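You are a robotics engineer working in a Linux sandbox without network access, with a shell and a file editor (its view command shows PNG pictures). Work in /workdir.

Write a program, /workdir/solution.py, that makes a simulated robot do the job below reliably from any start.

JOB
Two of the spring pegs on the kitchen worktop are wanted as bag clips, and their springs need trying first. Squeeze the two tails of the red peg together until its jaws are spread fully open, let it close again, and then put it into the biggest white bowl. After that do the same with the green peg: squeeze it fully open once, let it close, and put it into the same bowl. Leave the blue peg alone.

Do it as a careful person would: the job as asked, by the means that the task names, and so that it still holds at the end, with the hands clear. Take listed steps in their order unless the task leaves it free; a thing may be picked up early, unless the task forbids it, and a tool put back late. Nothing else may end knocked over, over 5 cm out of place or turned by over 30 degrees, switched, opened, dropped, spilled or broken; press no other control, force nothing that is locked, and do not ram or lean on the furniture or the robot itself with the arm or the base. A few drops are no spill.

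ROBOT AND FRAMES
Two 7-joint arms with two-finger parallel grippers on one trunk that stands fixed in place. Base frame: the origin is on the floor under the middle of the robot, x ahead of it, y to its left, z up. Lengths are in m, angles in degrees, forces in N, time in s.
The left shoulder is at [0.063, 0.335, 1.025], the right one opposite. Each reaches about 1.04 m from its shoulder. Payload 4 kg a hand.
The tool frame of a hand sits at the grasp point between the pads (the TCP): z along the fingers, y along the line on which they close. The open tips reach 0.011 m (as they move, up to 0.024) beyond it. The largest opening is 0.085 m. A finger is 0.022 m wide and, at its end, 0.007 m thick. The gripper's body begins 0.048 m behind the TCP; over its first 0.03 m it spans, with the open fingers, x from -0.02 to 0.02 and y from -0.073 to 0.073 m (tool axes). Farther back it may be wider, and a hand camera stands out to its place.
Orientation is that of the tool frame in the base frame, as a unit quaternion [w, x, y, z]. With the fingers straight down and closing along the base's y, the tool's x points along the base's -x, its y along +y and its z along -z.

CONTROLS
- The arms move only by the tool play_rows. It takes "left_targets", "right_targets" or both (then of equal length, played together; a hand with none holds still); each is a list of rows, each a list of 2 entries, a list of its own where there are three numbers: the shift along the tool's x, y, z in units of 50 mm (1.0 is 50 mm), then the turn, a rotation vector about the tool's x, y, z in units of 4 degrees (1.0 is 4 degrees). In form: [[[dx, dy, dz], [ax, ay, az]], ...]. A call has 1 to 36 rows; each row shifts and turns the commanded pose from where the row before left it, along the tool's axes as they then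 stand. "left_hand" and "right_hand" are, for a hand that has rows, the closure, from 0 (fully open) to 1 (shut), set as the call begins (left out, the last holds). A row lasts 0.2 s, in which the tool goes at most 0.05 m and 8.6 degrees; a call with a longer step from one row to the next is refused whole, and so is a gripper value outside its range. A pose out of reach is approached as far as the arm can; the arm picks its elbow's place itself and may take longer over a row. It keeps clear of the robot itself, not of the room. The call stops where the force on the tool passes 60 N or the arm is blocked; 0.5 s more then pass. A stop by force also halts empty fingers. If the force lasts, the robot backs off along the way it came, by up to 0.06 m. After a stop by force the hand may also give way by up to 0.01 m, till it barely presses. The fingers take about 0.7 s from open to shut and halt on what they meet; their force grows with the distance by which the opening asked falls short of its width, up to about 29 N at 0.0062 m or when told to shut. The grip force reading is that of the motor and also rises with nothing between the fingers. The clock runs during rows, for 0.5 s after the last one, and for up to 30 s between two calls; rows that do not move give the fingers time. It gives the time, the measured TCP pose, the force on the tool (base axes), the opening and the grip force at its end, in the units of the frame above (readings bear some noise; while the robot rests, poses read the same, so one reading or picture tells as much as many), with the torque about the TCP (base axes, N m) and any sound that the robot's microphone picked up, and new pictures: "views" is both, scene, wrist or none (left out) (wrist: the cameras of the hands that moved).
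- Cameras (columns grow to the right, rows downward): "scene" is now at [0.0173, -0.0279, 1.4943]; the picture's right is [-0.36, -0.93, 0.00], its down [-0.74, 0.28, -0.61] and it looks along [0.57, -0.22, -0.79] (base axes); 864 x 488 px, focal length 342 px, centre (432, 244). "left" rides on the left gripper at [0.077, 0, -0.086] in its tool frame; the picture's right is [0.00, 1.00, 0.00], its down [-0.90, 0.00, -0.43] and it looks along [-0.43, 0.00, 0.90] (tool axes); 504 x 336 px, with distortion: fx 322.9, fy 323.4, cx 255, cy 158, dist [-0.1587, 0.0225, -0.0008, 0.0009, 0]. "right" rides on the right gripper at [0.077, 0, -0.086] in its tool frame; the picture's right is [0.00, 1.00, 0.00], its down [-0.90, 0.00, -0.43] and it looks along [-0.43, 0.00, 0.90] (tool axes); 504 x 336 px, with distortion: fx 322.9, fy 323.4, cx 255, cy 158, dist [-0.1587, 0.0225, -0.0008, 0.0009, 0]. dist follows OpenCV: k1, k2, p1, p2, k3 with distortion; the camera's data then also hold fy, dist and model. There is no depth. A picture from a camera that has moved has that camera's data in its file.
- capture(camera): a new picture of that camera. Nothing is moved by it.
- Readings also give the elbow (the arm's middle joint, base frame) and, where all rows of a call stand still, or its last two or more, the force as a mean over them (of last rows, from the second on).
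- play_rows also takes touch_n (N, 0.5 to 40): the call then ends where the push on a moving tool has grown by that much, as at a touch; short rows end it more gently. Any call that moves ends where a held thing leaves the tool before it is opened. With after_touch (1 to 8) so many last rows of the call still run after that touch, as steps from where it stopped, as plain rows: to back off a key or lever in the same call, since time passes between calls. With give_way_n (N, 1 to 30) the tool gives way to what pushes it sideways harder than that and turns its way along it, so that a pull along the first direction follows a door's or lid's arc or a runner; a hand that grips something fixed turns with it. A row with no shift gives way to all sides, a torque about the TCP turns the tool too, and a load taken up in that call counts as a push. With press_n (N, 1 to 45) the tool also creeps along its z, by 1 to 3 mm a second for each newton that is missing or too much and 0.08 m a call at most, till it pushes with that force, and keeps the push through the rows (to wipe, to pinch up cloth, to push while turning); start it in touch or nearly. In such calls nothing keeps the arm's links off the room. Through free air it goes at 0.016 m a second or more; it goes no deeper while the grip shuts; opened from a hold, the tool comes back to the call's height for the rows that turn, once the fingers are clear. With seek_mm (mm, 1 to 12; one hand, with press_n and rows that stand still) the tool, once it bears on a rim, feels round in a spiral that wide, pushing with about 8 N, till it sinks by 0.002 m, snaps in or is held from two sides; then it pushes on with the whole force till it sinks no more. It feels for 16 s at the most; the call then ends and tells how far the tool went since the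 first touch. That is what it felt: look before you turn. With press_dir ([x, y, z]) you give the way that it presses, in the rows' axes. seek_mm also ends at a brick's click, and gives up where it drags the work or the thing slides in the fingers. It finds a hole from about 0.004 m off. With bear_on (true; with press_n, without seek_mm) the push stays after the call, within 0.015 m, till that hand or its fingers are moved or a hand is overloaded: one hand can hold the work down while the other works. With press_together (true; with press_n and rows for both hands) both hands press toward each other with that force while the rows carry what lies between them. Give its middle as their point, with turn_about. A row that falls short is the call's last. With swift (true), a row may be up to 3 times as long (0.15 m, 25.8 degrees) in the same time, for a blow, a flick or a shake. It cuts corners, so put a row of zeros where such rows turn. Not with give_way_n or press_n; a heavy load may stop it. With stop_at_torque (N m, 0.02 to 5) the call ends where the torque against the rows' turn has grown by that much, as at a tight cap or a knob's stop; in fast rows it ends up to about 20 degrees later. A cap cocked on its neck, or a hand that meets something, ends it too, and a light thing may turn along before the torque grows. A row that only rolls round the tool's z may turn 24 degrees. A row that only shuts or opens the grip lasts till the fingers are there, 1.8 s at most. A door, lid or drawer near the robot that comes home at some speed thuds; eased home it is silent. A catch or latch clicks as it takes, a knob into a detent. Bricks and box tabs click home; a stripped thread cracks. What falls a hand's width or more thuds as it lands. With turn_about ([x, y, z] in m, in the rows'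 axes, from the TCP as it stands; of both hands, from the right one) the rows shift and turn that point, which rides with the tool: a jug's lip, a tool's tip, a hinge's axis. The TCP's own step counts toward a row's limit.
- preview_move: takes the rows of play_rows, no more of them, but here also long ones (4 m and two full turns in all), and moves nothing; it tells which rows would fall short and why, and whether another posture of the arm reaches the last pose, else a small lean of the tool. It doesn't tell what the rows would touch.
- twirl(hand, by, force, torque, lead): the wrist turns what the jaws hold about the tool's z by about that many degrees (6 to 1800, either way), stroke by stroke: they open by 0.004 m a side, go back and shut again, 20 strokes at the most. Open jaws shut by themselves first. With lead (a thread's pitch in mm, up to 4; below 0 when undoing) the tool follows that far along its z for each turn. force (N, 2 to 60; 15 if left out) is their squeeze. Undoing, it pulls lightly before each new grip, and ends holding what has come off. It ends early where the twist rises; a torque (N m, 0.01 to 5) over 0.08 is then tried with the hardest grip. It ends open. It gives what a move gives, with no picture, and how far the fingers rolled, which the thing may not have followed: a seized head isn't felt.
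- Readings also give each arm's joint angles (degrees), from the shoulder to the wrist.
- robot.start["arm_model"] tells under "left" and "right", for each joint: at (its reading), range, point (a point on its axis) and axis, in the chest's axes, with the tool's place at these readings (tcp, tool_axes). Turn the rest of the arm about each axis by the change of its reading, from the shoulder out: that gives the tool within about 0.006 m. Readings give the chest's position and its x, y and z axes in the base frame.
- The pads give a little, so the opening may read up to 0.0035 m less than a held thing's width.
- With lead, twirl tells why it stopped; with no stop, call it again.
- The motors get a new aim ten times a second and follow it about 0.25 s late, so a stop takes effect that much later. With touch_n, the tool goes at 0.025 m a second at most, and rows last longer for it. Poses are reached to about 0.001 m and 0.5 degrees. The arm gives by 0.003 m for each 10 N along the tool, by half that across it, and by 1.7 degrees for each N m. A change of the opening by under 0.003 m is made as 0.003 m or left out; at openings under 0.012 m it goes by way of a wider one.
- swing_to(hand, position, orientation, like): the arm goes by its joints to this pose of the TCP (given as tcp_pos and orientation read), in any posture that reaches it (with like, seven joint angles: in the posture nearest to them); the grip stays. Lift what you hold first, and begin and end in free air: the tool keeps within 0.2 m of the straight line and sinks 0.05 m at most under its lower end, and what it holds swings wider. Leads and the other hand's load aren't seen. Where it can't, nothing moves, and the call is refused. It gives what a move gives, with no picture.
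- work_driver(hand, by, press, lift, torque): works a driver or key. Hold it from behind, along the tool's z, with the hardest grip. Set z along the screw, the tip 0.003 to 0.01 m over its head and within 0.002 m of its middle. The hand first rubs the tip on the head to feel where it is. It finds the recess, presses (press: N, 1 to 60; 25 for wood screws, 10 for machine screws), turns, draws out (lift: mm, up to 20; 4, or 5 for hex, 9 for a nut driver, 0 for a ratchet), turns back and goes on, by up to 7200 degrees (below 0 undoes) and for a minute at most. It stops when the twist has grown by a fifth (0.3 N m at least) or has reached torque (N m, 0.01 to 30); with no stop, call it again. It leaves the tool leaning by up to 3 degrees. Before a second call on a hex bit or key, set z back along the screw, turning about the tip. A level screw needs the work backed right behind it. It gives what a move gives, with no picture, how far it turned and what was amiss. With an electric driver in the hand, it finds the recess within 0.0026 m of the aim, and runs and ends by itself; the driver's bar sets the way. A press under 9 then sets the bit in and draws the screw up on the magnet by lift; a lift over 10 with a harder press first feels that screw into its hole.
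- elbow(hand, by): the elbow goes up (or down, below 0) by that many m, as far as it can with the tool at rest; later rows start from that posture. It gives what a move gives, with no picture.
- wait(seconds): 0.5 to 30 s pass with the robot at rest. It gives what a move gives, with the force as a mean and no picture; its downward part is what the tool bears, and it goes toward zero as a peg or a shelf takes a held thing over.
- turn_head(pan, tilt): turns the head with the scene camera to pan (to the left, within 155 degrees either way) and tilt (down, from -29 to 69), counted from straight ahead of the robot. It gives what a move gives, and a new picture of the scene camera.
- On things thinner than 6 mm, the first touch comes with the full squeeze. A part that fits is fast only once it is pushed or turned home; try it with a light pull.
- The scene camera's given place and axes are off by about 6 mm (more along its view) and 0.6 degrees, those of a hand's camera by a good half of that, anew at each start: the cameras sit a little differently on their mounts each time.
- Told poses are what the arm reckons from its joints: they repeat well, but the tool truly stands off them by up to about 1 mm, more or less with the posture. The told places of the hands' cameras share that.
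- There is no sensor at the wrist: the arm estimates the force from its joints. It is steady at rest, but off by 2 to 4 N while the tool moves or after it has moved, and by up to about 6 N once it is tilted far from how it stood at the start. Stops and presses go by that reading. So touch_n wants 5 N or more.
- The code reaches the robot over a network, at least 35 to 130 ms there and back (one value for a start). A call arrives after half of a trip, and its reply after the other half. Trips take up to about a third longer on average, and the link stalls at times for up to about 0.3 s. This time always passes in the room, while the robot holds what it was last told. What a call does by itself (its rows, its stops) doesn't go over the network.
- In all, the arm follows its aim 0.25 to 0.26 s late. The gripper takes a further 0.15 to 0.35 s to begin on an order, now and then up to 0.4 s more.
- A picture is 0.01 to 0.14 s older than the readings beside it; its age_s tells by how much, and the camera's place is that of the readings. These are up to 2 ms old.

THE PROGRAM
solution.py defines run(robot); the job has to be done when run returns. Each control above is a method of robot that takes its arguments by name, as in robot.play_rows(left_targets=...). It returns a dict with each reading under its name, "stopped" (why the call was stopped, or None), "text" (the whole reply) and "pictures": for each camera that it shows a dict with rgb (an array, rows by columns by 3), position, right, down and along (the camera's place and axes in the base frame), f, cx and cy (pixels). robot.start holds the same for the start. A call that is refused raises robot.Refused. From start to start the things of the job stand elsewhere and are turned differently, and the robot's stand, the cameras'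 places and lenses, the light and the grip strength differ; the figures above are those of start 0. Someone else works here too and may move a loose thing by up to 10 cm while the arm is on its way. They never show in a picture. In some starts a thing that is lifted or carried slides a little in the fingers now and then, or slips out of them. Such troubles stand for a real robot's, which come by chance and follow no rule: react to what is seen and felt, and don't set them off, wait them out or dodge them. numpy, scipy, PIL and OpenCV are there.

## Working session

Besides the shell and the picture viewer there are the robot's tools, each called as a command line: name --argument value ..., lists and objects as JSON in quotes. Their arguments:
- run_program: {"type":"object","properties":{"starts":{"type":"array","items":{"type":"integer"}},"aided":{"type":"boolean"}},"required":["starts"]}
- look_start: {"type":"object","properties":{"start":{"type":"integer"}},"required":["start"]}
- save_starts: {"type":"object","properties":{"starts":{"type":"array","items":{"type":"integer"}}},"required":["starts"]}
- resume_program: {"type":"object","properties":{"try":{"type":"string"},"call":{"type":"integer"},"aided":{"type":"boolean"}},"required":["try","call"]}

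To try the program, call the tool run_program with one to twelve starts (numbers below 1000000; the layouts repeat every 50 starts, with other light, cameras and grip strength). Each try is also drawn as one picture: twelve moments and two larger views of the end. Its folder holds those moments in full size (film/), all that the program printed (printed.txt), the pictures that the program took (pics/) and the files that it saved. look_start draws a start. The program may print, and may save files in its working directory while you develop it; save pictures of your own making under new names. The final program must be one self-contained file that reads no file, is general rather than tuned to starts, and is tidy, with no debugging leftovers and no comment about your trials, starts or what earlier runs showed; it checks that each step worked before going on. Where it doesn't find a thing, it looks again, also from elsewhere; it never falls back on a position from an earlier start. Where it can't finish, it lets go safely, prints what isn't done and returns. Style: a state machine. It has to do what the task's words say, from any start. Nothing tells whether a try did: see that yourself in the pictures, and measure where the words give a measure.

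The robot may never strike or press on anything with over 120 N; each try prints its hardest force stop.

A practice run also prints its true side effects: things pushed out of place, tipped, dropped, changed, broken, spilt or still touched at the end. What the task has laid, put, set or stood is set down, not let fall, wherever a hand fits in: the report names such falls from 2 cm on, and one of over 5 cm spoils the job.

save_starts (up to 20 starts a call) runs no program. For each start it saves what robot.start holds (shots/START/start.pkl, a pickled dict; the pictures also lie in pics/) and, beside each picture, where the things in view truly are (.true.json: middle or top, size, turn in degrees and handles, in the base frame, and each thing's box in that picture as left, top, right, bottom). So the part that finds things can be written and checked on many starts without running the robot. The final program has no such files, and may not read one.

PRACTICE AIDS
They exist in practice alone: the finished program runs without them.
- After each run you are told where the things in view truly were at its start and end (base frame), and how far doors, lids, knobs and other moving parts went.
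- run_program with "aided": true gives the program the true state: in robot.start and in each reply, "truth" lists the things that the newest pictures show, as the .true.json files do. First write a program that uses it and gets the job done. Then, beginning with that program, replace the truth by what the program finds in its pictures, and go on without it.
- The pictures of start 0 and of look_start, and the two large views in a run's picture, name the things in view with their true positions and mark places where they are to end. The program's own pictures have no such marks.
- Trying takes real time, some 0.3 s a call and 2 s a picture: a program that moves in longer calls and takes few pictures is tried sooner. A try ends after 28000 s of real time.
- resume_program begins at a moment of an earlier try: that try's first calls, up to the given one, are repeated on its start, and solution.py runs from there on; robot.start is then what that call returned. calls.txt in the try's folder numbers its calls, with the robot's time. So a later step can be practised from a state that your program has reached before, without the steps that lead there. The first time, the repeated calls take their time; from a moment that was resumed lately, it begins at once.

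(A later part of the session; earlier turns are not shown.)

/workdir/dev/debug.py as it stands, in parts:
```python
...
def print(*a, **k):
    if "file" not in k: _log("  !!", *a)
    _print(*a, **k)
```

```bash
cd /workdir && sed -n 480,950p solution.py
```

```text
def uncarved(views, cells, height, least=1):
    """Those of the cells where no view sees bare wood through this height, without small specks."""
    points = level(height)[cells]
    left = cells.copy()
    left[cells] = sum(v.lookup(v.wood, points).astype(int) for v in views) == 0
    return cv2.morphologyEx(np.uint8(left), cv2.MORPH_OPEN, disc(least)) > 0


def grown(cells, by):
    return cv2.dilate(np.uint8(cells), disc(round(by / CELL))) > 0


def peg_cells(peg):
    outline = cv2.convexHull(np.int32((peg.levers()[..., :2].reshape(-1, 2) - GRID[0, 0])[:, ::-1] / CELL * 16))
    return cv2.fillConvexPoly(np.zeros(GRID.shape[:2], np.uint8), outline, 255, cv2.LINE_AA, 4) > 200


class Obstacles:
    """Distances to what stands in a height map; below 0 inside it."""

    def __init__(self, heights):
        heights = np.where(heights > PEG_HEIGHT, np.ceil(heights / 0.005 - 1e-6) * 0.005, heights)
        self.tops = np.unique(heights[heights > 0])
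        depth = ndimage.distance_transform_edt
        cells_away = np.stack([depth(heights < top) - depth(heights >= top) for top in self.tops], -1)
        self.plans = np.float32((cells_away - 0.5 * np.sign(cells_away)) * CELL)

    def distance(self, points):
        beside, above = self.plans[cell_of(points)], np.float32(points[..., 2:] - WORKTOP_Z) - np.float32(self.tops)
        outside = np.sqrt((np.maximum(beside, 0) ** 2 + np.maximum(above, 0) ** 2).min(-1))
        return outside + np.minimum(np.maximum(beside, above).min(-1), 0)


class Room:
    """What stands on the worktop: the pegs, the biggest white bowl, and a height map of the rest."""

    def __init__(self, views):
        self.worktop = find_worktop(views)
        self.pegs = {colour: find_peg(views, colour) for colour in ("red", "green", "blue")}
        steamer, bottle = (find_rim(views, *top, self.worktop) for top, _ in (STEAMER, BOTTLE))
        vessels = find_white_vessels(views, grown(self.worktop, 0.05) & (steamer.radii() > steamer.radius))
        self.bowl = vessels[0] if vessels else None
        self.complete = bool(vessels) and min(steamer.fit, bottle.fit) > 0.25

        low = uncarved(views, self.worktop, 0.011) | uncarved(views, self.worktop, 0.022)
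        for rim in vessels:
            low &= rim.radii() > rim.radius + 0.015
        for peg in filter(None, self.pegs.values()):
            low &= ~grown(peg_cells(peg), 0.01)
        tall = uncarved(views, uncarved(views, low, 0.12), 0.22, least=8)
        handles = uncarved(views, steamer.radii() < steamer.radius + 0.03, steamer.height - 0.01)
        parts = [(low, LOW_THINGS), (grown(tall, 0.01), TALL_THINGS), (handles, steamer.height)]
        parts += [(rim.radii() < rim.radius, rim.height) for rim in vessels[1:]]
        for rim, (_, discs) in ((steamer, STEAMER), (bottle, BOTTLE)):
            parts += [(rim.radii() < radius, height) for radius, height in discs]
        self.heights = np.max([cells * height for cells, height in parts], 0)

    def height_map(self, pegs=()):
        """The heights of the bowl (hollow, in five steps), these pegs and all the rest."""
        radii = self.bowl.radii()
        wall = np.ceil(np.interp(radii, [BOWL_FLOOR_RADIUS + 0.015, self.bowl.radius], [0, 5])) / 5
        parts = [self.heights, wall * self.bowl.height * (radii < self.bowl.radius)]
        return np.max(parts + [peg_cells(peg) * PEG_HEIGHT * (1 + peg.on_back) for peg in pegs], 0)

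    def obstacles(self, without=None):
        """Everything but the peg of that colour."""
        return Obstacles(self.height_map([peg for colour, peg in self.pegs.items() if peg and colour != without]))

    def in_sight(self, view):
        """The cells that the view shows with nothing but pegs in the way."""
        cells = view.lookup(view.unhidden, level(0)) > 0
        ground = level(0)[cells]
        rays = ground + np.linspace(0.001, 0.95, 60)[:, None, None] * (view.position - ground)
        heights = np.maximum(self.heights, self.bowl.height * (self.bowl.radii() < self.bowl.radius))
        cells[cells] = (WORKTOP_Z + cv2.dilate(heights, disc(2))[cell_of(rays)] < rays[..., 2]).all(0)
        return cells

    def surprises(self, view, in_sight):
        """The cells that the map has bare, and where the view shows the outline of something but a peg."""
        pegs = np.uint8(sum(view.colour[colour] for colour in self.pegs) > 0.3)
        outlines = view.outlines & (cv2.dilate(pegs | (view.unhidden == 0), disc(9)) == 0)
        bare = ~grown(~in_sight, 0.005) & ~grown(~self.worktop, 0.02)
        return bare & (view.lookup(outlines, level(0)) > 0)

    def in_bowl(self, view, colour):
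        """Whether the view shows a peg of this colour on the bottom of the bowl."""
        points = level(0.015)[self.bowl.radii() < 0.6 * self.bowl.radius]
        return view.lookup(view.colour[colour] * view.unhidden, points).sum() * CELL ** 2 > 1.5e-4


# ------------------------------------------------------------------------------------ planning

TIP_GAP = 0.0003
HOVER, LOW_HOVER = 0.085, 0.04
TAILS, JAWS = 0.036, -0.011
PEG_BALL = 0.009


@dataclass(frozen=True)
class Grip:
    """A way to hold a peg: where along it, and the hand's turn, pitch and roll against it."""
    along: float
    twist: float
    pitch: float
    roll: float = 0.0
    margin: float = 0.006

    def spans(self):
        """The middle and width of the peg between the pads, and how wide the fingers must be open."""
        side = np.c_[np.linspace(*LEVER[:2], 32), np.zeros(32)]
        outline = np.r_[side, side * (1, -1, 1)] - (self.along, 0, 0)
        x, y, _ = Rotation.from_euler("z", -self.twist, degrees=True).apply(outline).T
        swept = PEG_HEIGHT * np.tan(np.radians(self.pitch))
        y = y[(x > min(0, -swept) - PAD_HALF_WIDTH - 0.003) & (x < max(0, -swept) + PAD_HALF_WIDTH + 0.003)]
        return (y.max() + y.min()) / 2, np.ptp(y)

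    @property
    def opening(self):
        return round(min(self.spans[1] + 2 * self.margin, FULL_OPENING), 3)

    @property
    def lengthwise(self):
        return abs(abs(self.twist) - 90) < 45

    @property
    def width(self):
        """About the width at which the fingers come to rest."""
        return 0.06 if self.lengthwise else 0.012

    @property
    def askew(self):
        return (self.twist + 45) % 90 - 45

    @property
    def turn(self):
        """How far the closing fingers turn the peg."""
        return 0.0 if self.lengthwise else self.askew

    @property
    def across(self):
        """A steep pad's corner would pass between the tails, so it is aimed at one of them."""
        return np.copysign(0.005, self.askew) if self.lengthwise and abs(self.pitch) > 20 else 0.0

    @property
    def cost(self):
        """What it is less sure than a straight grip from above, in metres of clearance."""
        toward_tails = self.pitch * np.cos(np.radians(self.twist))
        shallow = self.along < 0 and toward_tails > 15
        return (1e-4 * abs(self.pitch) + 7e-4 * abs(self.roll) + 1.5e-4 * abs(self.askew) + (0.006 - self.margin)
                + 0.003 * self.lengthwise + 0.003 * (shallow or bool(self.across)) + 0.009 * (self.along < JAWS))


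def grip_family(alongs, twists, pitches, rolls, margins):
    twists = [wrap(t + flip) for t in twists for flip in (0, 180)]
    return [Grip(*g) for g in itertools.product(alongs, twists, pitches, rolls, margins)]


def tail_family(*ranges):
    """Grips near the tails' ends, where the fingers have the most leverage over the spring.

    Pitched fingers bite with a corner, and those that close askew push the peg away as they turn it,
    so both start farther in.
    """
    return [replace(g, along=TAILS - 1e-4 * abs(g.pitch) - 2e-4 * abs(g.askew)) for g in grip_family([TAILS], *ranges)]


SQUEEZE_GRIPS = tail_family([0], range(-45, 46, 5), (-6, 0, 6), (0.006, 0.0035))
BOWL_GRIPS = grip_family([JAWS], [0], range(-45, 46, 5), (-6, 0, 6), (0.006, 0.0035))
EASY_GRIPS = [grip_family([along], [0], range(-30, 31, 10), [0], [0.006]) for along in (TAILS, JAWS)]
ROLLING_GRIPS = grip_family([PEG_MIDDLE], [90], (-20, -10, 0), [0], [0.008])
AWKWARD = range(-30, 31, 10), range(-60, 61, 10), (-12, -6, 0, 6, 12), [0.004]
TAIL_GRIPS = tail_family(*AWKWARD)
FETCH_GRIPS = (grip_family([-0.02, JAWS], *AWKWARD)
               + grip_family([PEG_MIDDLE], (75, 82, 90, 98, 105), range(-60, 61, 10), [0], [0.006]))


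def grip_poses(peg, grips, floor=0.0):
    """The poses in which the pads' lower edges stand on both sides of the peg, just over the floor."""
    along, across, twist, pitch, roll, middle, opening, width = np.array(
        [(g.along, g.across, g.twist, g.pitch, g.roll, g.spans[0], g.opening, g.width) for g in grips]).T
    turns = np.c_[peg.yaw + twist, roll, -pitch]
    rotation = Rotation.from_euler("ZXY", turns, degrees=True) * Rotation.from_euler("x", np.pi)
    x_axis, y_axis, z_axis = np.moveaxis(rotation.as_matrix(), -1, 0)
    x, back = np.meshgrid(np.linspace(-PAD_HALF_WIDTH, PAD_HALF_WIDTH, 12), np.linspace(0, 0.024, 13))
    pad = x.reshape(-1, 1, 1) * x_axis + (tip_reach(width) - back.reshape(-1, 1))[..., None] * z_axis
    lowest = pad[..., 2].min(0)
    biting = (pad[..., 2] < lowest + PEG_HEIGHT - TIP_GAP)[..., None]
    position = peg.place(np.c_[along, across, 0 * along]) - (pad * biting).sum(0) / biting.sum(0)
    position -= middle[:, None] * y_axis
    dip = np.max([abs(y_axis[:, 2]) * (w / 2 + PAD_THICKNESS) - z_axis[:, 2] * (tip_reach(w) - tip_reach(width))
                  for w in (opening, width)], 0)
    position[:, 2] = WORKTOP_Z + floor + TIP_GAP - lowest + dip
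    return to_pose(position, rotation)


def held_balls(peg, grips):
    """The middles of three balls that stand for the peg, once each of the grips has closed on it."""
    return peg.place([[(g.along, 0, PEG_HEIGHT / 2) + (x - g.along) * heading(g.turn) for x in (-0.022, 0.003, 0.028)]
                      for g in grips])


def arm_points(hand, poses):
    """Where the shoulder, elbow and wrist are at these poses, with the elbow up."""
    shoulder = SHOULDER * (1, SIDE[hand], 1)
    wrist = poses[..., :3] - attitude(poses).apply([0, 0, WRIST_BEHIND_TCP])
    span = np.linalg.norm(wrist - shoulder, axis=-1, keepdims=True)
    outward = (wrist - shoulder) / span
    upward = (UP - outward * outward[..., 2:]) / np.sqrt(1 - outward[..., 2:] ** 2)
    along = np.minimum((span ** 2 + UPPER_ARM ** 2 - FOREARM ** 2) / (2 * span), UPPER_ARM)
    return shoulder, shoulder + along * outward + np.sqrt(UPPER_ARM ** 2 - along ** 2) * upward, wrist


def wrist_roll(hand, poses):
    """The tool's spin from the arm's own heading."""
    away = poses[..., :2] - SHOULDER[:2] * (1, SIDE[hand])
    return abs(poses[..., 5] - np.degrees(np.arctan2(away[..., 1], away[..., 0])))


def reachable(hand, poses):
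    shoulder, elbow, wrist = arm_points(hand, poses)
    bend = ((wrist - elbow) * (poses[..., :3] - wrist)).sum(-1) / (FOREARM * WRIST_BEHIND_TCP)
    return ((np.linalg.norm(wrist - shoulder, axis=-1) <= WRIST_REACH) & (bend > np.cos(np.radians(110)))
            & (wrist[..., 0] > 0.28) & (SIDE[hand] * wrist[..., 1] > -0.2) & (wrist_roll(hand, poses) < 125))


def leant_to_reach(hand, poses):
    """The poses, with the fingers leant away from the shoulder as far as the arm's reach demands."""
    poses = np.array(poses, float)
    for _ in range(25):
        shoulder, _, wrist = arm_points(hand, poses)
        far = np.linalg.norm(wrist - shoulder, axis=-1, keepdims=True) > WRIST_REACH - 0.001
        if not far.any():
            break
        poses[..., 3:5] += 2.5 * far * (wrist - shoulder)[..., :2] / WRIST_REACH
    return poses


def clearance(obstacles, hand, poses, opening, load=np.zeros((0, 4))):
    """The least gap round the hand, its load (balls in the tool's frame) and the forearm at each pose."""
    balls = np.r_[hand_balls(opening), load]
    centres = poses[:, None, :3] + np.einsum("nij,bj->nbi", attitude(poses).as_matrix(), balls[:, :3])
    _, elbow, wrist = arm_points(hand, poses)
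    forearm = wrist[:, None] + np.linspace(0.2, 1, 5)[:, None] * (elbow - wrist)[:, None]
    centres, radii = np.concatenate([centres, forearm], 1), np.r_[balls[:, 3], np.full(5, 0.06)]
    over_worktop = (centres[..., 2] - WORKTOP_Z - radii)[:, radii > 0.01]
    return np.minimum((obstacles.distance(centres) - radii).min(1), over_worktop.min(1))


def backed_off(hand, poses, slant, distance):
    """The poses drawn back, straight up (slant=0), along the fingers (slant=1) or in between."""
    poses = np.array(poses, float)
    way = (1 - slant) * UP - slant * attitude(poses).apply([0, 0, 1])
    poses[..., :3] += way / np.linalg.norm(way, axis=-1, keepdims=True) * distance
    return leant_to_reach(hand, poses)


@dataclass
class Move:
    """A hand's way down to a peg that lies there or is to lie there."""
    hand: str
    grip: Grip
    peg: Peg
    slant: float
    clearance: float
    worth: float
    floor: float = 0.0

    def pose(self):
        return grip_poses(self.peg, [self.grip], self.floor)[0]

    def hover(self, distance=HOVER):
        return backed_off(self.hand, self.pose(), self.slant, distance)

    def load(self):
        """The held peg as balls in the tool's frame."""
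        pose, middles = self.pose(), held_balls(self.peg, [self.grip])[0]
        return np.c_[attitude(pose).inv().apply(middles - pose[:3]), np.full(3, PEG_BALL)]

    def way_up(self, obstacles):
        """Waypoints that lift the peg clear: straight back, aslant, or first sideways from under a rim."""
        def merit(way):
            poses = stepped([self.pose(), *way], 0.008)
            empty = clearance(obstacles, self.hand, poses, self.grip.opening)
            loaded = np.minimum(clearance(obstacles, self.hand, poses, self.grip.opening, self.load()), 0.002)
            risen = poses[:, 2] > poses[0, 2] + 0.006
            return min(empty.min(), self.clearance, 0.005) + (loaded.min() + loaded[risen].min()) / 2

        low = self.hover(LOW_HOVER)
        clear = clearance(obstacles, self.hand, low[None], self.grip.opening, self.load())[0] > 0.015
        top = low if clear else self.hover()
        shifts = [np.r_[0.03 * heading(way), 0, 0, 0] for way in range(0, 360, 45)]
        ways = [[top]] + [np.add(way, shift) for way in ([top], [self.hover(0.004), top]) for shift in shifts]
        return max((leant_to_reach(self.hand, way) for way in ways), key=merit)

    def resembles(self, other):
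        mine, its = self.grip, other.grip
        return (self.hand == other.hand and self.peg.shift_from(other.peg) < 0.01 and abs(mine.pitch - its.pitch) < 12
                and abs(mine.along - its.along) < 0.007 and abs(wrap(mine.twist - its.twist)) < 15)


def moves_to(obstacles, hand, peg, grips, floor=0.0):
    """The ways in which the hand can come down to the peg with one of these grips, the best first."""
    poses = grip_poses(peg, grips, floor)
    costs = np.array([g.cost for g in grips]) + 5e-5 * np.maximum(wrist_roll(hand, poses) - 60, 0)
    costs += np.maximum(PEG_BALL - obstacles.distance(held_balls(peg, grips)).min(1), 0)
    openings = np.array([g.opening for g in grips])

    def gaps(poses, chosen):
        result = np.full(len(poses), -1.0)
        chosen = chosen & reachable(hand, poses)
        for opening in np.unique(openings[chosen]):
            alike = chosen & (openings == opening)
            result[alike] = clearance(obstacles, hand, poses[alike], opening)
        return result

    at_peg = gaps(poses, np.ones(len(grips), bool))
    worth = np.minimum(at_peg, 0.02) - costs
    promising = (at_peg > -0.01) & (worth >= np.sort(worth)[-150:][0])
    moves = []
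    for slant in (1.0, 0.5, 0.0):
        hovers = backed_off(hand, poses, slant, HOVER)
        on_the_way = [gaps(poses + part * (hovers - poses), promising) for part in (0.15, 0.35, 0.65, 1)]
        least = np.min([at_peg, *on_the_way], 0)
        moves += [Move(hand, grips[i], peg, slant, least[i], min(least[i], 0.02) - costs[i] + 2e-4 * slant, floor)
                  for i in np.flatnonzero(promising & (least > -0.01))]
    return sorted(moves, key=lambda move: -move.worth)


def both_hands(obstacles, peg, grips):
    return [move for hand in SIDE for move in moves_to(obstacles, hand, peg, grips)]


def set_downs(obstacles, hand, grips, middle, floor=0.0):
    """The ways to lay a peg that is held in one of these grips with its middle there, the best first."""
    pegs = [Peg(middle - PEG_MIDDLE * heading(yaw)[:2], yaw) for yaw in range(-180, 180, 20)]
    moves = [move for peg in pegs for move in moves_to(obstacles, hand, peg, grips, floor) if move.clearance > 0.003]
    return sorted(moves, key=lambda move: -move.worth)


def free_place(room, hand, grip, near):
    """A way to lay a held peg on an open stretch of worktop, where it is easy to squeeze and take; or None."""
    obstacles = room.obstacles()
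    free = np.minimum(obstacles.plans[..., 0], ndimage.distance_transform_edt(room.worktop) * CELL)
    from_edge = GRID[..., 0] - GRID[room.worktop, 0].min()
    out_of_the_way = distances(room.bowl.centre) + 0.6 * distances(near) + 2 * abs(from_edge - 0.14)
    merit = np.minimum(free, 0.06) + 0.5 * np.minimum(obstacles.distance(level(0.05)), 0.09) - 0.1 * out_of_the_way
    for peg in filter(None, room.pegs.values()):
        merit += 0.15 * np.minimum(distances(peg.pivot), 0.15)
    merit[free < 0.042] = -np.inf
    best, most = None, -np.inf
    for _ in range(6):
        if most > 0.045 or merit.max() == -np.inf:
            break
        middle = GRID[np.unravel_index(merit.argmax(), merit.shape)]
        merit[distances(middle) < 0.04] = -np.inf
        downs = {move.peg.yaw: move for move in reversed(set_downs(obstacles, hand, [grip], middle))}
        for down in downs.values():
            worth = down.worth + sum(max((m.worth for m in both_hands(obstacles, down.peg, grips)), default=-0.03)
                                     for grips in EASY_GRIPS)
            if worth > most:
                best, most = down, worth
    return best


def stepped(waypoints, step, turn=8):
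    """Poses along the straight legs between the waypoints, at most a step and a turn apart."""
    poses = [waypoints[0]]
    for a, b in zip(waypoints, waypoints[1:]):
        change = b - a
        count = max(np.linalg.norm(change[:3]) / step, (np.linalg.norm(change[3:5]) + abs(change[5])) / turn, 1)
        poses += list(np.linspace(a, b, int(np.ceil(count)) + 1)[1:])
    return np.array(poses)


def find_route(obstacles, hand, start, goal, opening, load=np.zeros((0, 4))):
    """Waypoints from start to goal: as low a way as stays well clear of everything, or None.

    An empty hand may go round by the front of the worktop; a load stays over it, and low.
    """
    def raised(pose, slant, height):
        rise = (1 - slant) - slant * attitude(pose).apply([0, 0, 1])[2]
        return backed_off(hand, pose, slant, max(WORKTOP_Z + height - pose[2], 0) / rise)

    def in_front(pose):
        return leant_to_reach(hand, np.r_[min(pose[0], 0.46), pose[1:]])

    routes = [[start, goal]]
    heights, detours = (0.12, 0.16, 0.21, 0.26, 0.31), (False, True)
    if len(load):
        heights, detours = (0.06, 0.09, *heights), (False,)
    for height, detour, out, into in itertools.product(heights, detours, (0, 1), (1, 0)):
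        up, down = raised(start, out, height), raised(goal, into, height)
        routes.append([start, up] + [in_front(up), in_front(down)] * detour + [down, goal])
    ends = clearance(obstacles, hand, np.array([start, goal]), opening, load)
    best, most = None, -0.012
    for route in routes:
        poses = stepped(route, 0.01)
        far = np.linalg.norm(poses[:, None, :3] - [start[:3], goal[:3]], axis=-1)
        wanted = np.minimum((ends - 0.003 + 0.15 * far).min(1), 0.025)
        gaps = clearance(obstacles, hand, poses, opening, load)
        spare = (gaps - wanted).min()
        if spare >= 0:
            return route[1:]
        if spare > most and gaps.min() > min(ends.min() - 0.002, 0.004):
            best, most = route[1:], spare
    return best


# -------------------------------------------------------------------------------------- motion

# Poses of the left hand, well above everything that stands on the worktop.
PARK = (0.36, 0.44, 1.2, 10, 0, 0)
PARK_POSTURE = [-20, 0, 0, 80, 0, 90, 20]
LOOKOUTS = [(0.48, 0.36, 1.2, 52, -8, -8), (0.48, 0.22, 1.2, 36, -5, -10), (0.48, 0.08, 1.2, 54, -8, -10),
            (0.62, 0.10, 1.2, 33, -10, -20), (0.74, 0.02, 1.2, 46, -15, -20), (0.80, 0.17, 1.2, 50, -8, -10),
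            (0.72, 0.30, 1.2, 38, -8, -10)]
LOOKOUT_SHIFTS = [(0, 0, 0, 0, 0, 0), (-0.04, 0.05, 0, -4, 4, 8), (-0.03, -0.05, 0, 0, -4, -10)]
REST = [[0, 0, 0], [0, 0, 0]]


class Trouble(Exception):
    """A step did not go as planned."""


def rows_along(poses):
    turns = attitude(poses)
    shifts = turns[:-1].inv().apply(np.diff(poses[:, :3], axis=0)) / 0.05
    twists = (turns[:-1].inv() * turns[1:]).as_rotvec(degrees=True) / 4
    return np.stack([shifts, twists], 1).tolist()


class Arm:
    def __init__(self, robot, hand):
        self.robot, self.hand, self.reply = robot, hand, robot.start
        self.mount_error = None

    @property
    def pose(self):
        return measured_pose(self.reply, self.hand)

    @property
    def width(self):
        return self.reply[self.hand + "_width"]

    def holds(self, width):
        """Whether the fingers bear on something of about this width."""
        return abs(self.width - width) < 0.006 and self.reply[self.hand + "_grip_force"] > 3

    def own(self, pose):
        """This arm's counterpart of a pose of the left one."""
        side = SIDE[self.hand]
        return np.array(pose, float) * (1, side, 1, 1, side, side)

    def distance_to(self, pose):
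        return np.linalg.norm(self.pose[:3] - pose[:3])

    def parked(self):
        return self.distance_to(self.own(PARK)) < 0.025

    def wound_up(self):
        """Whether a joint has come near its end, or the wrist has flipped over."""
        angles = self.reply[self.hand + "_joint angles"]
        return np.abs(angles).max() > 160 or angles[5] < 0

    def swing_to_park(self):
        """Swing into the parking posture; the robot's search for a way there may take several goes."""
        x, y, z, w = attitude(self.own(PARK)).as_quat().tolist()
        for _ in range(15):
```

```bash
cd /workdir && sed -n 950,1404p solution.py
```

```text
        for _ in range(15):
            with contextlib.suppress(self.robot.Refused):
                self.reply = self.robot.swing_to(hand=self.hand, position=self.own(PARK)[:3].tolist(),
                                                 orientation=[w, x, y, z], like=PARK_POSTURE)
                return
        raise Trouble(f"the {self.hand} arm found no way to its parking posture")

    def play(self, rows, opening=None, **options):
        """Play rows, in as many calls as it takes. Gives the reason if they were stopped."""
        if opening is not None:
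            options[self.hand + "_hand"] = 1 - opening / FULL_OPENING
        for first in range(0, len(rows), 36):
            self.reply = self.robot.play_rows(**{self.hand + "_targets": rows[first:first + 36]}, **options)
            if self.reply["stopped"]:
                break
        return self.reply["stopped"]

    def can_follow(self, waypoints):
        rows = rows_along(stepped([self.pose, *waypoints], 0.05))
        if len(rows) > 36:
            rows = rows_along(stepped([self.pose, *waypoints], 0.15, 24))
        return self.hand + " hand would fall short" not in self.robot.preview_move(**{self.hand + "_targets": rows})

    def go(self, waypoints, step=0.025, **options):
        stopped = self.play(rows_along(stepped([self.pose, *waypoints], step)), **options)
        if stopped:
            raise Trouble(f"the {self.hand} arm was stopped: {stopped}")
        if self.distance_to(waypoints[-1]) > 0.02:
            raise Trouble(f"the {self.hand} arm fell short")

    def legs(self, waypoints, step):
        """The steps of a way in two legs, so that the last three can start from a new reading."""
        poses = stepped([self.pose, *waypoints], step)[1:]
        return [poses[:-3], poses[-3:]] if len(poses) > 6 else [poses]

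    def feel(self, goal, force):
        """Go slowly toward the goal, as far as a touch. Gives the distance that is left."""
        for leg in self.legs([goal], 0.004):
            if self.play(rows_along(stepped([self.pose, leg[-1]], 0.004)), touch_n=force):
                break
        return self.distance_to(goal)

    def grip(self, opening):
        """Drive the fingers to the opening; a peg that turns between them may interrupt that."""
        for _ in range(4):
            if not self.play([REST], opening):
                break

    def release(self, opening):
        """Open the fingers. If they are shut on nothing they stay so, and shove nothing that lies beside them."""
        if self.width > 0.003:
            self.grip(max(opening, self.width))

    def view(self):
        """A view from the hand's camera, taken at rest."""
        self.play([REST], views="wrist")
        return View(self.reply, self.hand, self.mount_error)

    def tour(self, shift):
        """Views from the lookouts, starting and ending at the parking place."""
        replies = []
        for lookout in LOOKOUTS:
            self.go([self.own(np.add(lookout, shift))], step=0.04, opening=FULL_OPENING, views="wrist")
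            replies.append(self.reply)
        self.go([self.own(PARK)], step=0.04)
        if self.mount_error is None:
            self.mount_error = mount_error([View(reply, self.hand) for reply in replies])
        return [View(reply, self.hand, self.mount_error) for reply in replies]


# ------------------------------------------------------------------------------------- the job

ORDER = ("red", "green")
ROOMY, TIGHTEST = 0.007, -0.006     # clearances round the hand
SQUEEZED_WIDTH = 0.005, 0.0105      # the fingers' opening with both tails together
SAFE_TAIL_WIDTH = 0.0082            # under this, they hold only the tails' very ends
BOWL_HOVER = 0.11
MOST_STEPS, MOST_SETBACKS, MOST_STALLS = 120, 7, 2


class Job:
    """The state machine. Each state does one step, checks it and returns the next state."""

    def __init__(self, robot):
        self.robot = robot
        self.arms = {hand: Arm(robot, hand) for hand in SIDE}
        self.room = None
        self.view = None            # the last close look
        self.squeezed, self.delivered = set(), set()
        self.stalls = 0             # how often this peg's spring has halted the fingers
        self.laid = {}              # how the pegs were laid in the bowl
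        self.move = None            # the way down to the peg in hand or about to be taken
        self.next_step = None       # the state that this move is for
        self.holding = False
        self.failed = []            # moves that did not work
        self.just_surveyed = False
        self.setbacks = 0           # surveys since the last step that brought the job on

    @property
    def colour(self):
        """The peg whose turn it is."""
        return next((colour for colour in ORDER if colour not in self.delivered), None)

    @property
    def arm(self):
        return self.arms[self.move.hand]

    def run(self):
        state = self.get_ready
        for _ in range(MOST_STEPS):
            try:
                state = state()
            except (Trouble, self.robot.Refused) as trouble:
                print("Trouble:", trouble)
                state = self.survey if state == self.recover else self.recover
            if state is None:
                break
        self.wind_up()

    # States

    def get_ready(self):
        for arm in self.arms.values():
            arm.swing_to_park()
        return self.survey

    def survey(self):
        """Map the worktop, each time from other places, until the peg and the bowl are found."""
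        if self.setbacks > MOST_SETBACKS:
            return None
        shift = LOOKOUT_SHIFTS[self.setbacks % len(LOOKOUT_SHIFTS)]
        self.setbacks += 1
        self.park()
        views = [view for arm in self.arms.values() for view in arm.tour(shift)]
        room = Room(views)
        if not room.complete:
            return self.survey
        self.room, self.just_surveyed = room, True
        for colour in self.squeezed:
            if sum(room.in_bowl(view, colour) for view in views) >= 2:
                self.delivered.add(colour)
                room.pegs[colour] = None
            elif room.pegs[colour]:
                self.delivered.discard(colour)
        return self.choose

    def choose(self):
        """Plan the peg's next step where it lies or, if there is no room for that, its move to a free place."""
        if self.colour is None:
            return None
        peg = self.room.pegs[self.colour]
        if peg is None:
            return self.survey
        obstacles = self.room.obstacles(self.colour)
        to_squeeze = self.colour not in self.squeezed
        if not to_squeeze:
            options = self.offer(self.bowl_moves(obstacles, peg), self.put_in_bowl)
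        elif peg.on_back:
            options = self.offer(both_hands(obstacles, peg, ROLLING_GRIPS), self.roll_over)
        else:
            options = self.offer(self.squeeze_moves(obstacles, peg), self.squeeze)
        roomy = [(move, step) for move, step in options if move.clearance >= ROOMY]
        if not roomy:
            options += self.offer(both_hands(obstacles, peg, FETCH_GRIPS), self.put_aside, handicap=0.002)
            by_tails = both_hands(obstacles, peg, self.with_leverage(TAIL_GRIPS))
            if peg.on_back:
                options += self.offer(by_tails, self.put_aside, handicap=0.006)
            elif to_squeeze:
                options += self.offer(by_tails, self.squeeze, handicap=0.006)
            else:
                options += self.offer(by_tails, self.put_aside, handicap=0.025)
        if not options:
            self.failed.clear()
            raise Trouble(f"no way to get at the {self.colour} peg")
        self.move, self.next_step = max(roomy or options, key=lambda option: option[0].worth)
        return self.approach

    def approach(self):
        """Go to just short of the peg and look at it closely."""
        self.park(but=self.arm)
        self.travel(self.arm, self.move.hover(), self.move.grip.opening)
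        if not self.look():
            if self.just_surveyed:
                self.failed.append(self.move)
            return self.survey
        peg = self.room.pegs[self.colour]
        if peg.shift_from(self.move.peg) > 0.006:
            return self.choose
        self.move.peg = peg
        return self.reach_down

    def reach_down(self):
        """Lower the open fingers round the peg, with a look before they can touch it and one before they close."""
        self.just_surveyed = False
        for goal in (self.move.hover(0.025), self.move.pose()):
            left = self.arm.feel(goal, force=8)
            if left > 0.003:
                self.reject("the fingers met something on the way down")
            if not self.peg_looks_in_place():
                self.reject(f"the {self.colour} peg is not where it was")
        return self.squeeze if self.next_step == self.squeeze else self.pick_up

    def squeeze(self):
        """Squeeze the tails together; their width and, where they show, the jaws tell that it is fully open."""
        self.arm.grip(0.0)
        if self.arm.width >= SQUEEZED_WIDTH[1] and self.stalls < MOST_STALLS:
            print(f"Trouble: the {self.colour} peg opened only part of the way")
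            self.stalls += 1
            return self.let_close
        if not (SQUEEZED_WIDTH[0] < self.arm.width < SQUEEZED_WIDTH[1] and self.jaws_look_open()):
            self.reject(f"the {self.colour} peg did not open fully")
        self.squeezed.add(self.colour)
        self.setbacks = self.stalls = 0
        if self.arm.width > SAFE_TAIL_WIDTH and (self.move.grip.askew or self.boxed_in()):
            self.next_step = self.put_aside
            return self.lift
        return self.let_close

    def let_close(self):
        self.arm.grip(self.move.grip.opening)
        self.arm.go([self.move.hover()], step=0.01)
        return self.check_closed

    def check_closed(self):
        """The peg is found again only if it has the shape of a shut one."""
        return self.choose if self.look() else self.survey

    def pick_up(self):
        grip = self.move.grip
        self.arm.grip(max(grip.width - 0.012, 0.0))
        if not self.arm.holds(grip.width) or self.arm.width < SAFE_TAIL_WIDTH:
            self.reject(f"the fingers did not get hold of the {self.colour} peg")
        return self.lift

    def lift(self):
        self.holding = True
        self.room.pegs[self.colour] = None
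        self.arm.go(self.move.way_up(self.room.obstacles()), step=0.01)
        self.check_hold()
        return self.next_step

    def put_in_bowl(self):
        grip, bowl = self.move.grip, self.room.bowl
        grips = [replace(grip, pitch=grip.pitch + tilt, roll=0, margin=0.008) for tilt in range(-15, 16, 5)]
        moves = set_downs(self.room.obstacles(), self.move.hand, grips, bowl.centre, BOWL_FLOOR_HEIGHT)
        if not moves:
            return self.put_aside
        move = max(moves, key=lambda m: m.worth - 2e-4 * abs(m.grip.pitch - grip.pitch) - 0.002 * self.covers(m.peg))
        self.carry(move.hover(BOWL_HOVER))
        if not self.look(strict=False):
            raise Trouble("the bowl is not where it was")
        if self.room.bowl is not bowl or not self.lay_down(move, BOWL_HOVER):
            return self.put_in_bowl
        self.laid[self.colour] = move.peg
        return self.check_bowl

    def check_bowl(self):
        """See that this peg lies in the bowl, and the one before it too."""
        if not (self.look(strict=False) and self.room.in_bowl(self.view, self.colour)):
            return self.survey
        self.delivered.add(self.colour)
        self.setbacks = 0
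        return self.choose if all(self.room.in_bowl(self.view, colour) for colour in self.delivered) else self.survey

    def put_aside(self, tilts=(0, -15, 15)):
        """Lay the peg on a free place where its next step is easy, tilted by the first angle that will do."""
        grip = self.move.grip
        grip = replace(grip, twist=grip.twist - grip.turn, roll=0, margin=0.008)
        places = (free_place(self.room, self.move.hand, replace(grip, pitch=grip.pitch + tilt), self.move.peg.pivot)
                  for tilt in tilts)
        move = next(filter(None, places), None)
        if move is None:
            self.reject(f"no free place for the {self.colour} peg")
        self.carry(move.hover(LOW_HOVER))
        agrees = self.look()
        if clearance(self.room.obstacles(), move.hand, move.pose()[None], move.grip.opening)[0] < 0.003:
            return self.next_step
        if not self.lay_down(move, HOVER):
            raise Trouble("something is in the way on the free place")
        self.room.pegs[self.colour] = replace(move.peg, on_back=self.move.peg.on_back and 0 in tilts)
        return self.choose if self.look() and agrees else self.survey

    def roll_over(self):
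        """Lay a peg that is held by its ends down again, rolled so far that it settles on its side."""
        return self.put_aside(tilts=(60, 45))

    def recover(self):
        """Lay back a peg that is still in the hand, draw the hand away and look at everything anew."""
        if self.room is None:
            return self.get_ready
        if self.move:
            self.let_go()
        return self.survey

    def wind_up(self):
        for step in (self.let_go, self.park) if self.move else ():
            try:
                step()
            except (Trouble, self.robot.Refused) as trouble:
                print("Trouble:", trouble)
        for colour in ORDER:
            if colour not in self.squeezed:
                print(f"Not done: the {colour} peg has not been squeezed open.")
            if colour not in self.delivered:
                print(f"Not done: the {colour} peg is not in the bowl.")

    # Choosing

    def offer(self, moves, step, handicap=0.0):
        """Pair with a step those of the moves that fit in and have not failed before; a graze costs threefold."""
        return [(replace(move, worth=move.worth - handicap + 2 * min(move.clearance, 0)), step) for move in moves
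                if move.clearance > TIGHTEST and not any(move.resembles(other) for other in self.failed)]

    def reject(self, why):
        self.failed.append(self.move)
        raise Trouble(why)

    def with_leverage(self, grips):
        """The grips, moved out along the tails for each time that the spring was too strong."""
        return [replace(grip, along=grip.along + 0.003 * self.stalls) for grip in grips]

    def squeeze_moves(self, obstacles, peg):
        """Ways to squeeze the peg; those that leave its jaws in the camera's view count for more."""
        return [replace(move, worth=move.worth - 0.004 * (move.grip.twist == 0))
                for move in both_hands(obstacles, peg, self.with_leverage(SQUEEZE_GRIPS))]

    def covers(self, peg):
        """Whether a peg laid like this would lie along the other one in the bowl, and hide it."""
        return any(abs(heading(peg.yaw - other.yaw)[1]) < 0.6 for other in self.laid.values())

    def boxed_in(self):
        """Whether the peg, if let go here, could be taken again by its tails only."""
        moves = both_hands(self.room.obstacles(self.colour), self.move.peg, FETCH_GRIPS)
        return all(move.clearance < ROOMY for move in moves)

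    def bowl_moves(self, obstacles, peg):
        """Ways to take the peg by its jaws from which it can be laid nearly level in the bowl."""
        moves = []
        grips = [g for g in BOWL_GRIPS if g.roll == 0 and g.margin == 0.006]
        for hand in SIDE:
            downs = {}
            for down in reversed(set_downs(obstacles, hand, grips, self.room.bowl.centre, BOWL_FLOOR_HEIGHT)):
                downs[down.grip.twist, down.grip.pitch] = down.worth
            for move in moves_to(obstacles, hand, peg, BOWL_GRIPS):
                worths = [downs[key] - 2e-4 * abs(tilt) for tilt in range(-10, 11, 5)
                          if (key := (move.grip.twist, move.grip.pitch + tilt)) in downs]
                if worths:
                    moves.append(replace(move, worth=move.worth + max(worths) - 0.02))
        return moves

    # Looking

    def look(self, strict=True):
        """Bring the map up to date from the hand's camera. False if it takes a new survey."""
        room, view = self.room, self.arm.view()
        self.view, agrees = view, True
        if view.lookup(view.unhidden, room.bowl.ring()).mean() > 0.3:
            bowl = fit_rim([view], "white", room.bowl, free=2)
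            if bowl.fit < 0.5:
                bowl = find_rim([view], "white", bowl.radius, bowl.height, room.bowl.radii() < 0.13)
            agrees = bowl.fit > 0.5
            if agrees and np.linalg.norm(bowl.centre - room.bowl.centre) > 0.007:
                room.bowl = bowl
        in_sight = room.in_sight(view)
        for colour, peg in room.pegs.items():
            if peg:
                seen = refind_peg(view, colour, peg, in_sight)
                room.pegs[colour] = seen or peg
                agrees &= bool(seen) or colour != self.colour
        surprises = room.surprises(view, in_sight)
        if strict and surprises.sum() > 25:
            room.heights = np.maximum(room.heights, surprises * LOW_THINGS)
            return agrees and self.just_surveyed
        return agrees

    def close_up(self):
        view = self.arm.view()
        return PegPatch(view, self.colour, self.move.peg.pivot, self.room.in_sight(view))

    def peg_looks_in_place(self):
        """False if the picture shows the place that the fingers are going for, and the peg is not there."""
        patch = self.close_up()
        peg = fit_peg(patch, self.move.peg)
        hidden = patch.compare(self.move.peg)[1] < 0.3
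        return hidden or (peg.fit > 0.4 and peg.shift_from(self.move.peg) < 0.008)

    def jaws_look_open(self):
        """False if the picture shows the jaws of the peg between the fingers, and they are not spread."""
        patch = self.close_up()
        peg = fit_peg(patch, replace(self.move.peg, spread=0.7 * FULL_SPREAD), free=4)
        hidden = patch.compare(peg)[1] < 0.7 or self.move.grip.askew != 0
        return hidden or peg.spread > 0.6 * FULL_SPREAD

    # Moving

    def travel(self, arm, goal, opening=None, load=np.zeros((0, 4))):
        """Move the hand to the goal round the obstacles; its opening is set on the way, if one is given."""
        widest = round(max(arm.width, opening or 0), 3)
        route = find_route(self.room.obstacles(), arm.hand, arm.pose, goal, widest, load)
        if route is None or not arm.can_follow(route):
            self.failed += [self.move] if self.move else []
            raise Trouble(f"no way there for the {arm.hand} hand")
        for leg in arm.legs(route, 0.025):
            arm.go(leg, step=0.03, opening=opening)

    def park(self, but=None):
        for arm in self.arms.values():
            if arm is not but and not arm.parked():
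                self.withdraw(arm)
            if arm is not but and arm.wound_up():
                arm.swing_to_park()

    def withdraw(self, arm):
        """Take the hand to its parking place; if the joints can't follow that way, by a swing from free air."""
        try:
            self.travel(arm, arm.own(PARK))
        except Trouble:
            free_air = np.r_[min(arm.pose[0], 0.55), arm.pose[1], PARK[2], arm.pose[3:]]
            if arm.distance_to(free_air) > 0.05:
                self.travel(arm, leant_to_reach(arm.hand, free_air))
            arm.swing_to_park()

    def check_hold(self):
        if not self.arm.holds(self.move.grip.width):
            raise Trouble(f"the {self.colour} peg is no longer in the hand")

    def carry(self, goal):
        self.travel(self.arm, goal, load=self.move.load())
        self.check_hold()

    def lay_down(self, move, hover):
        """Lower the peg to a touch and let go. False if the touch came far too soon: then it stays in the hand."""
        left = self.arm.feel(move.pose(), force=6)
        slipped = not self.arm.holds(move.grip.width)
        if slipped:
            print(f"Trouble: the {self.colour} peg slipped out of the fingers on the way down")
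        if slipped or left < 0.028:
            self.arm.release(move.grip.opening)
            self.holding = False
        self.arm.go([move.hover(hover)], step=0.01)
        return not self.holding

    def let_go(self):
        arm, grip = self.arm, self.move.grip
        if self.holding and arm.holds(grip.width):
            self.travel(arm, self.move.hover())
            arm.feel(self.move.pose(), force=6)
        self.holding = False
        if arm.pose[2] < WORKTOP_Z + 0.07:
            arm.release(grip.opening)
            arm.go([backed_off(arm.hand, arm.pose, self.move.slant, HOVER)], step=0.01)


def run(robot):
    Job(robot).run()
```

```bash
cd /workdir && python3 - <<'E'
import ast,re
src=open('solution.py').read()
t=ast.parse(src)
names=[]
for n in ast.walk(t):
    if isinstance(n,(ast.FunctionDef,ast.ClassDef)): names.append(n.name)
for n in t.body:
    if isinstance(n,ast.Assign):
        for x in ast.walk(n.targets[0]):
            if isinstance(x,ast.Name): names.append(x.id)
    if isinstance(n,(ast.Import,ast.ImportFrom)):
        names+= [a.asname or a.name for a in n.names]
for n in names:
    if len(re.findall(r'\b'+re.escape(n)+r'\b',src))<2: print('unused',n)
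E
ls runs | sed 's/.*start//' | sort -n | uniq | tr '\n' ' '
```

```text
0 1 2 3 4 5 6 7 8 9 10 11 12 13 14 15 16 17 18 19 20 21 22 23 24 25 26 27 28 29 30 31 32 33 34 35 36 37 38 39 40 41 42 43 44 45 46 47 48 49 55 57 68 88 100 103 104 105 106 107 108 109 110 112 115 116 118 119 150 155 157 159 205 207 255 257 305 307 355 405 455 505 555 1020 1121 1222 1323 1424 1525 1626 1727 1828 1929 2030 2131 2626 3030 3131 
```

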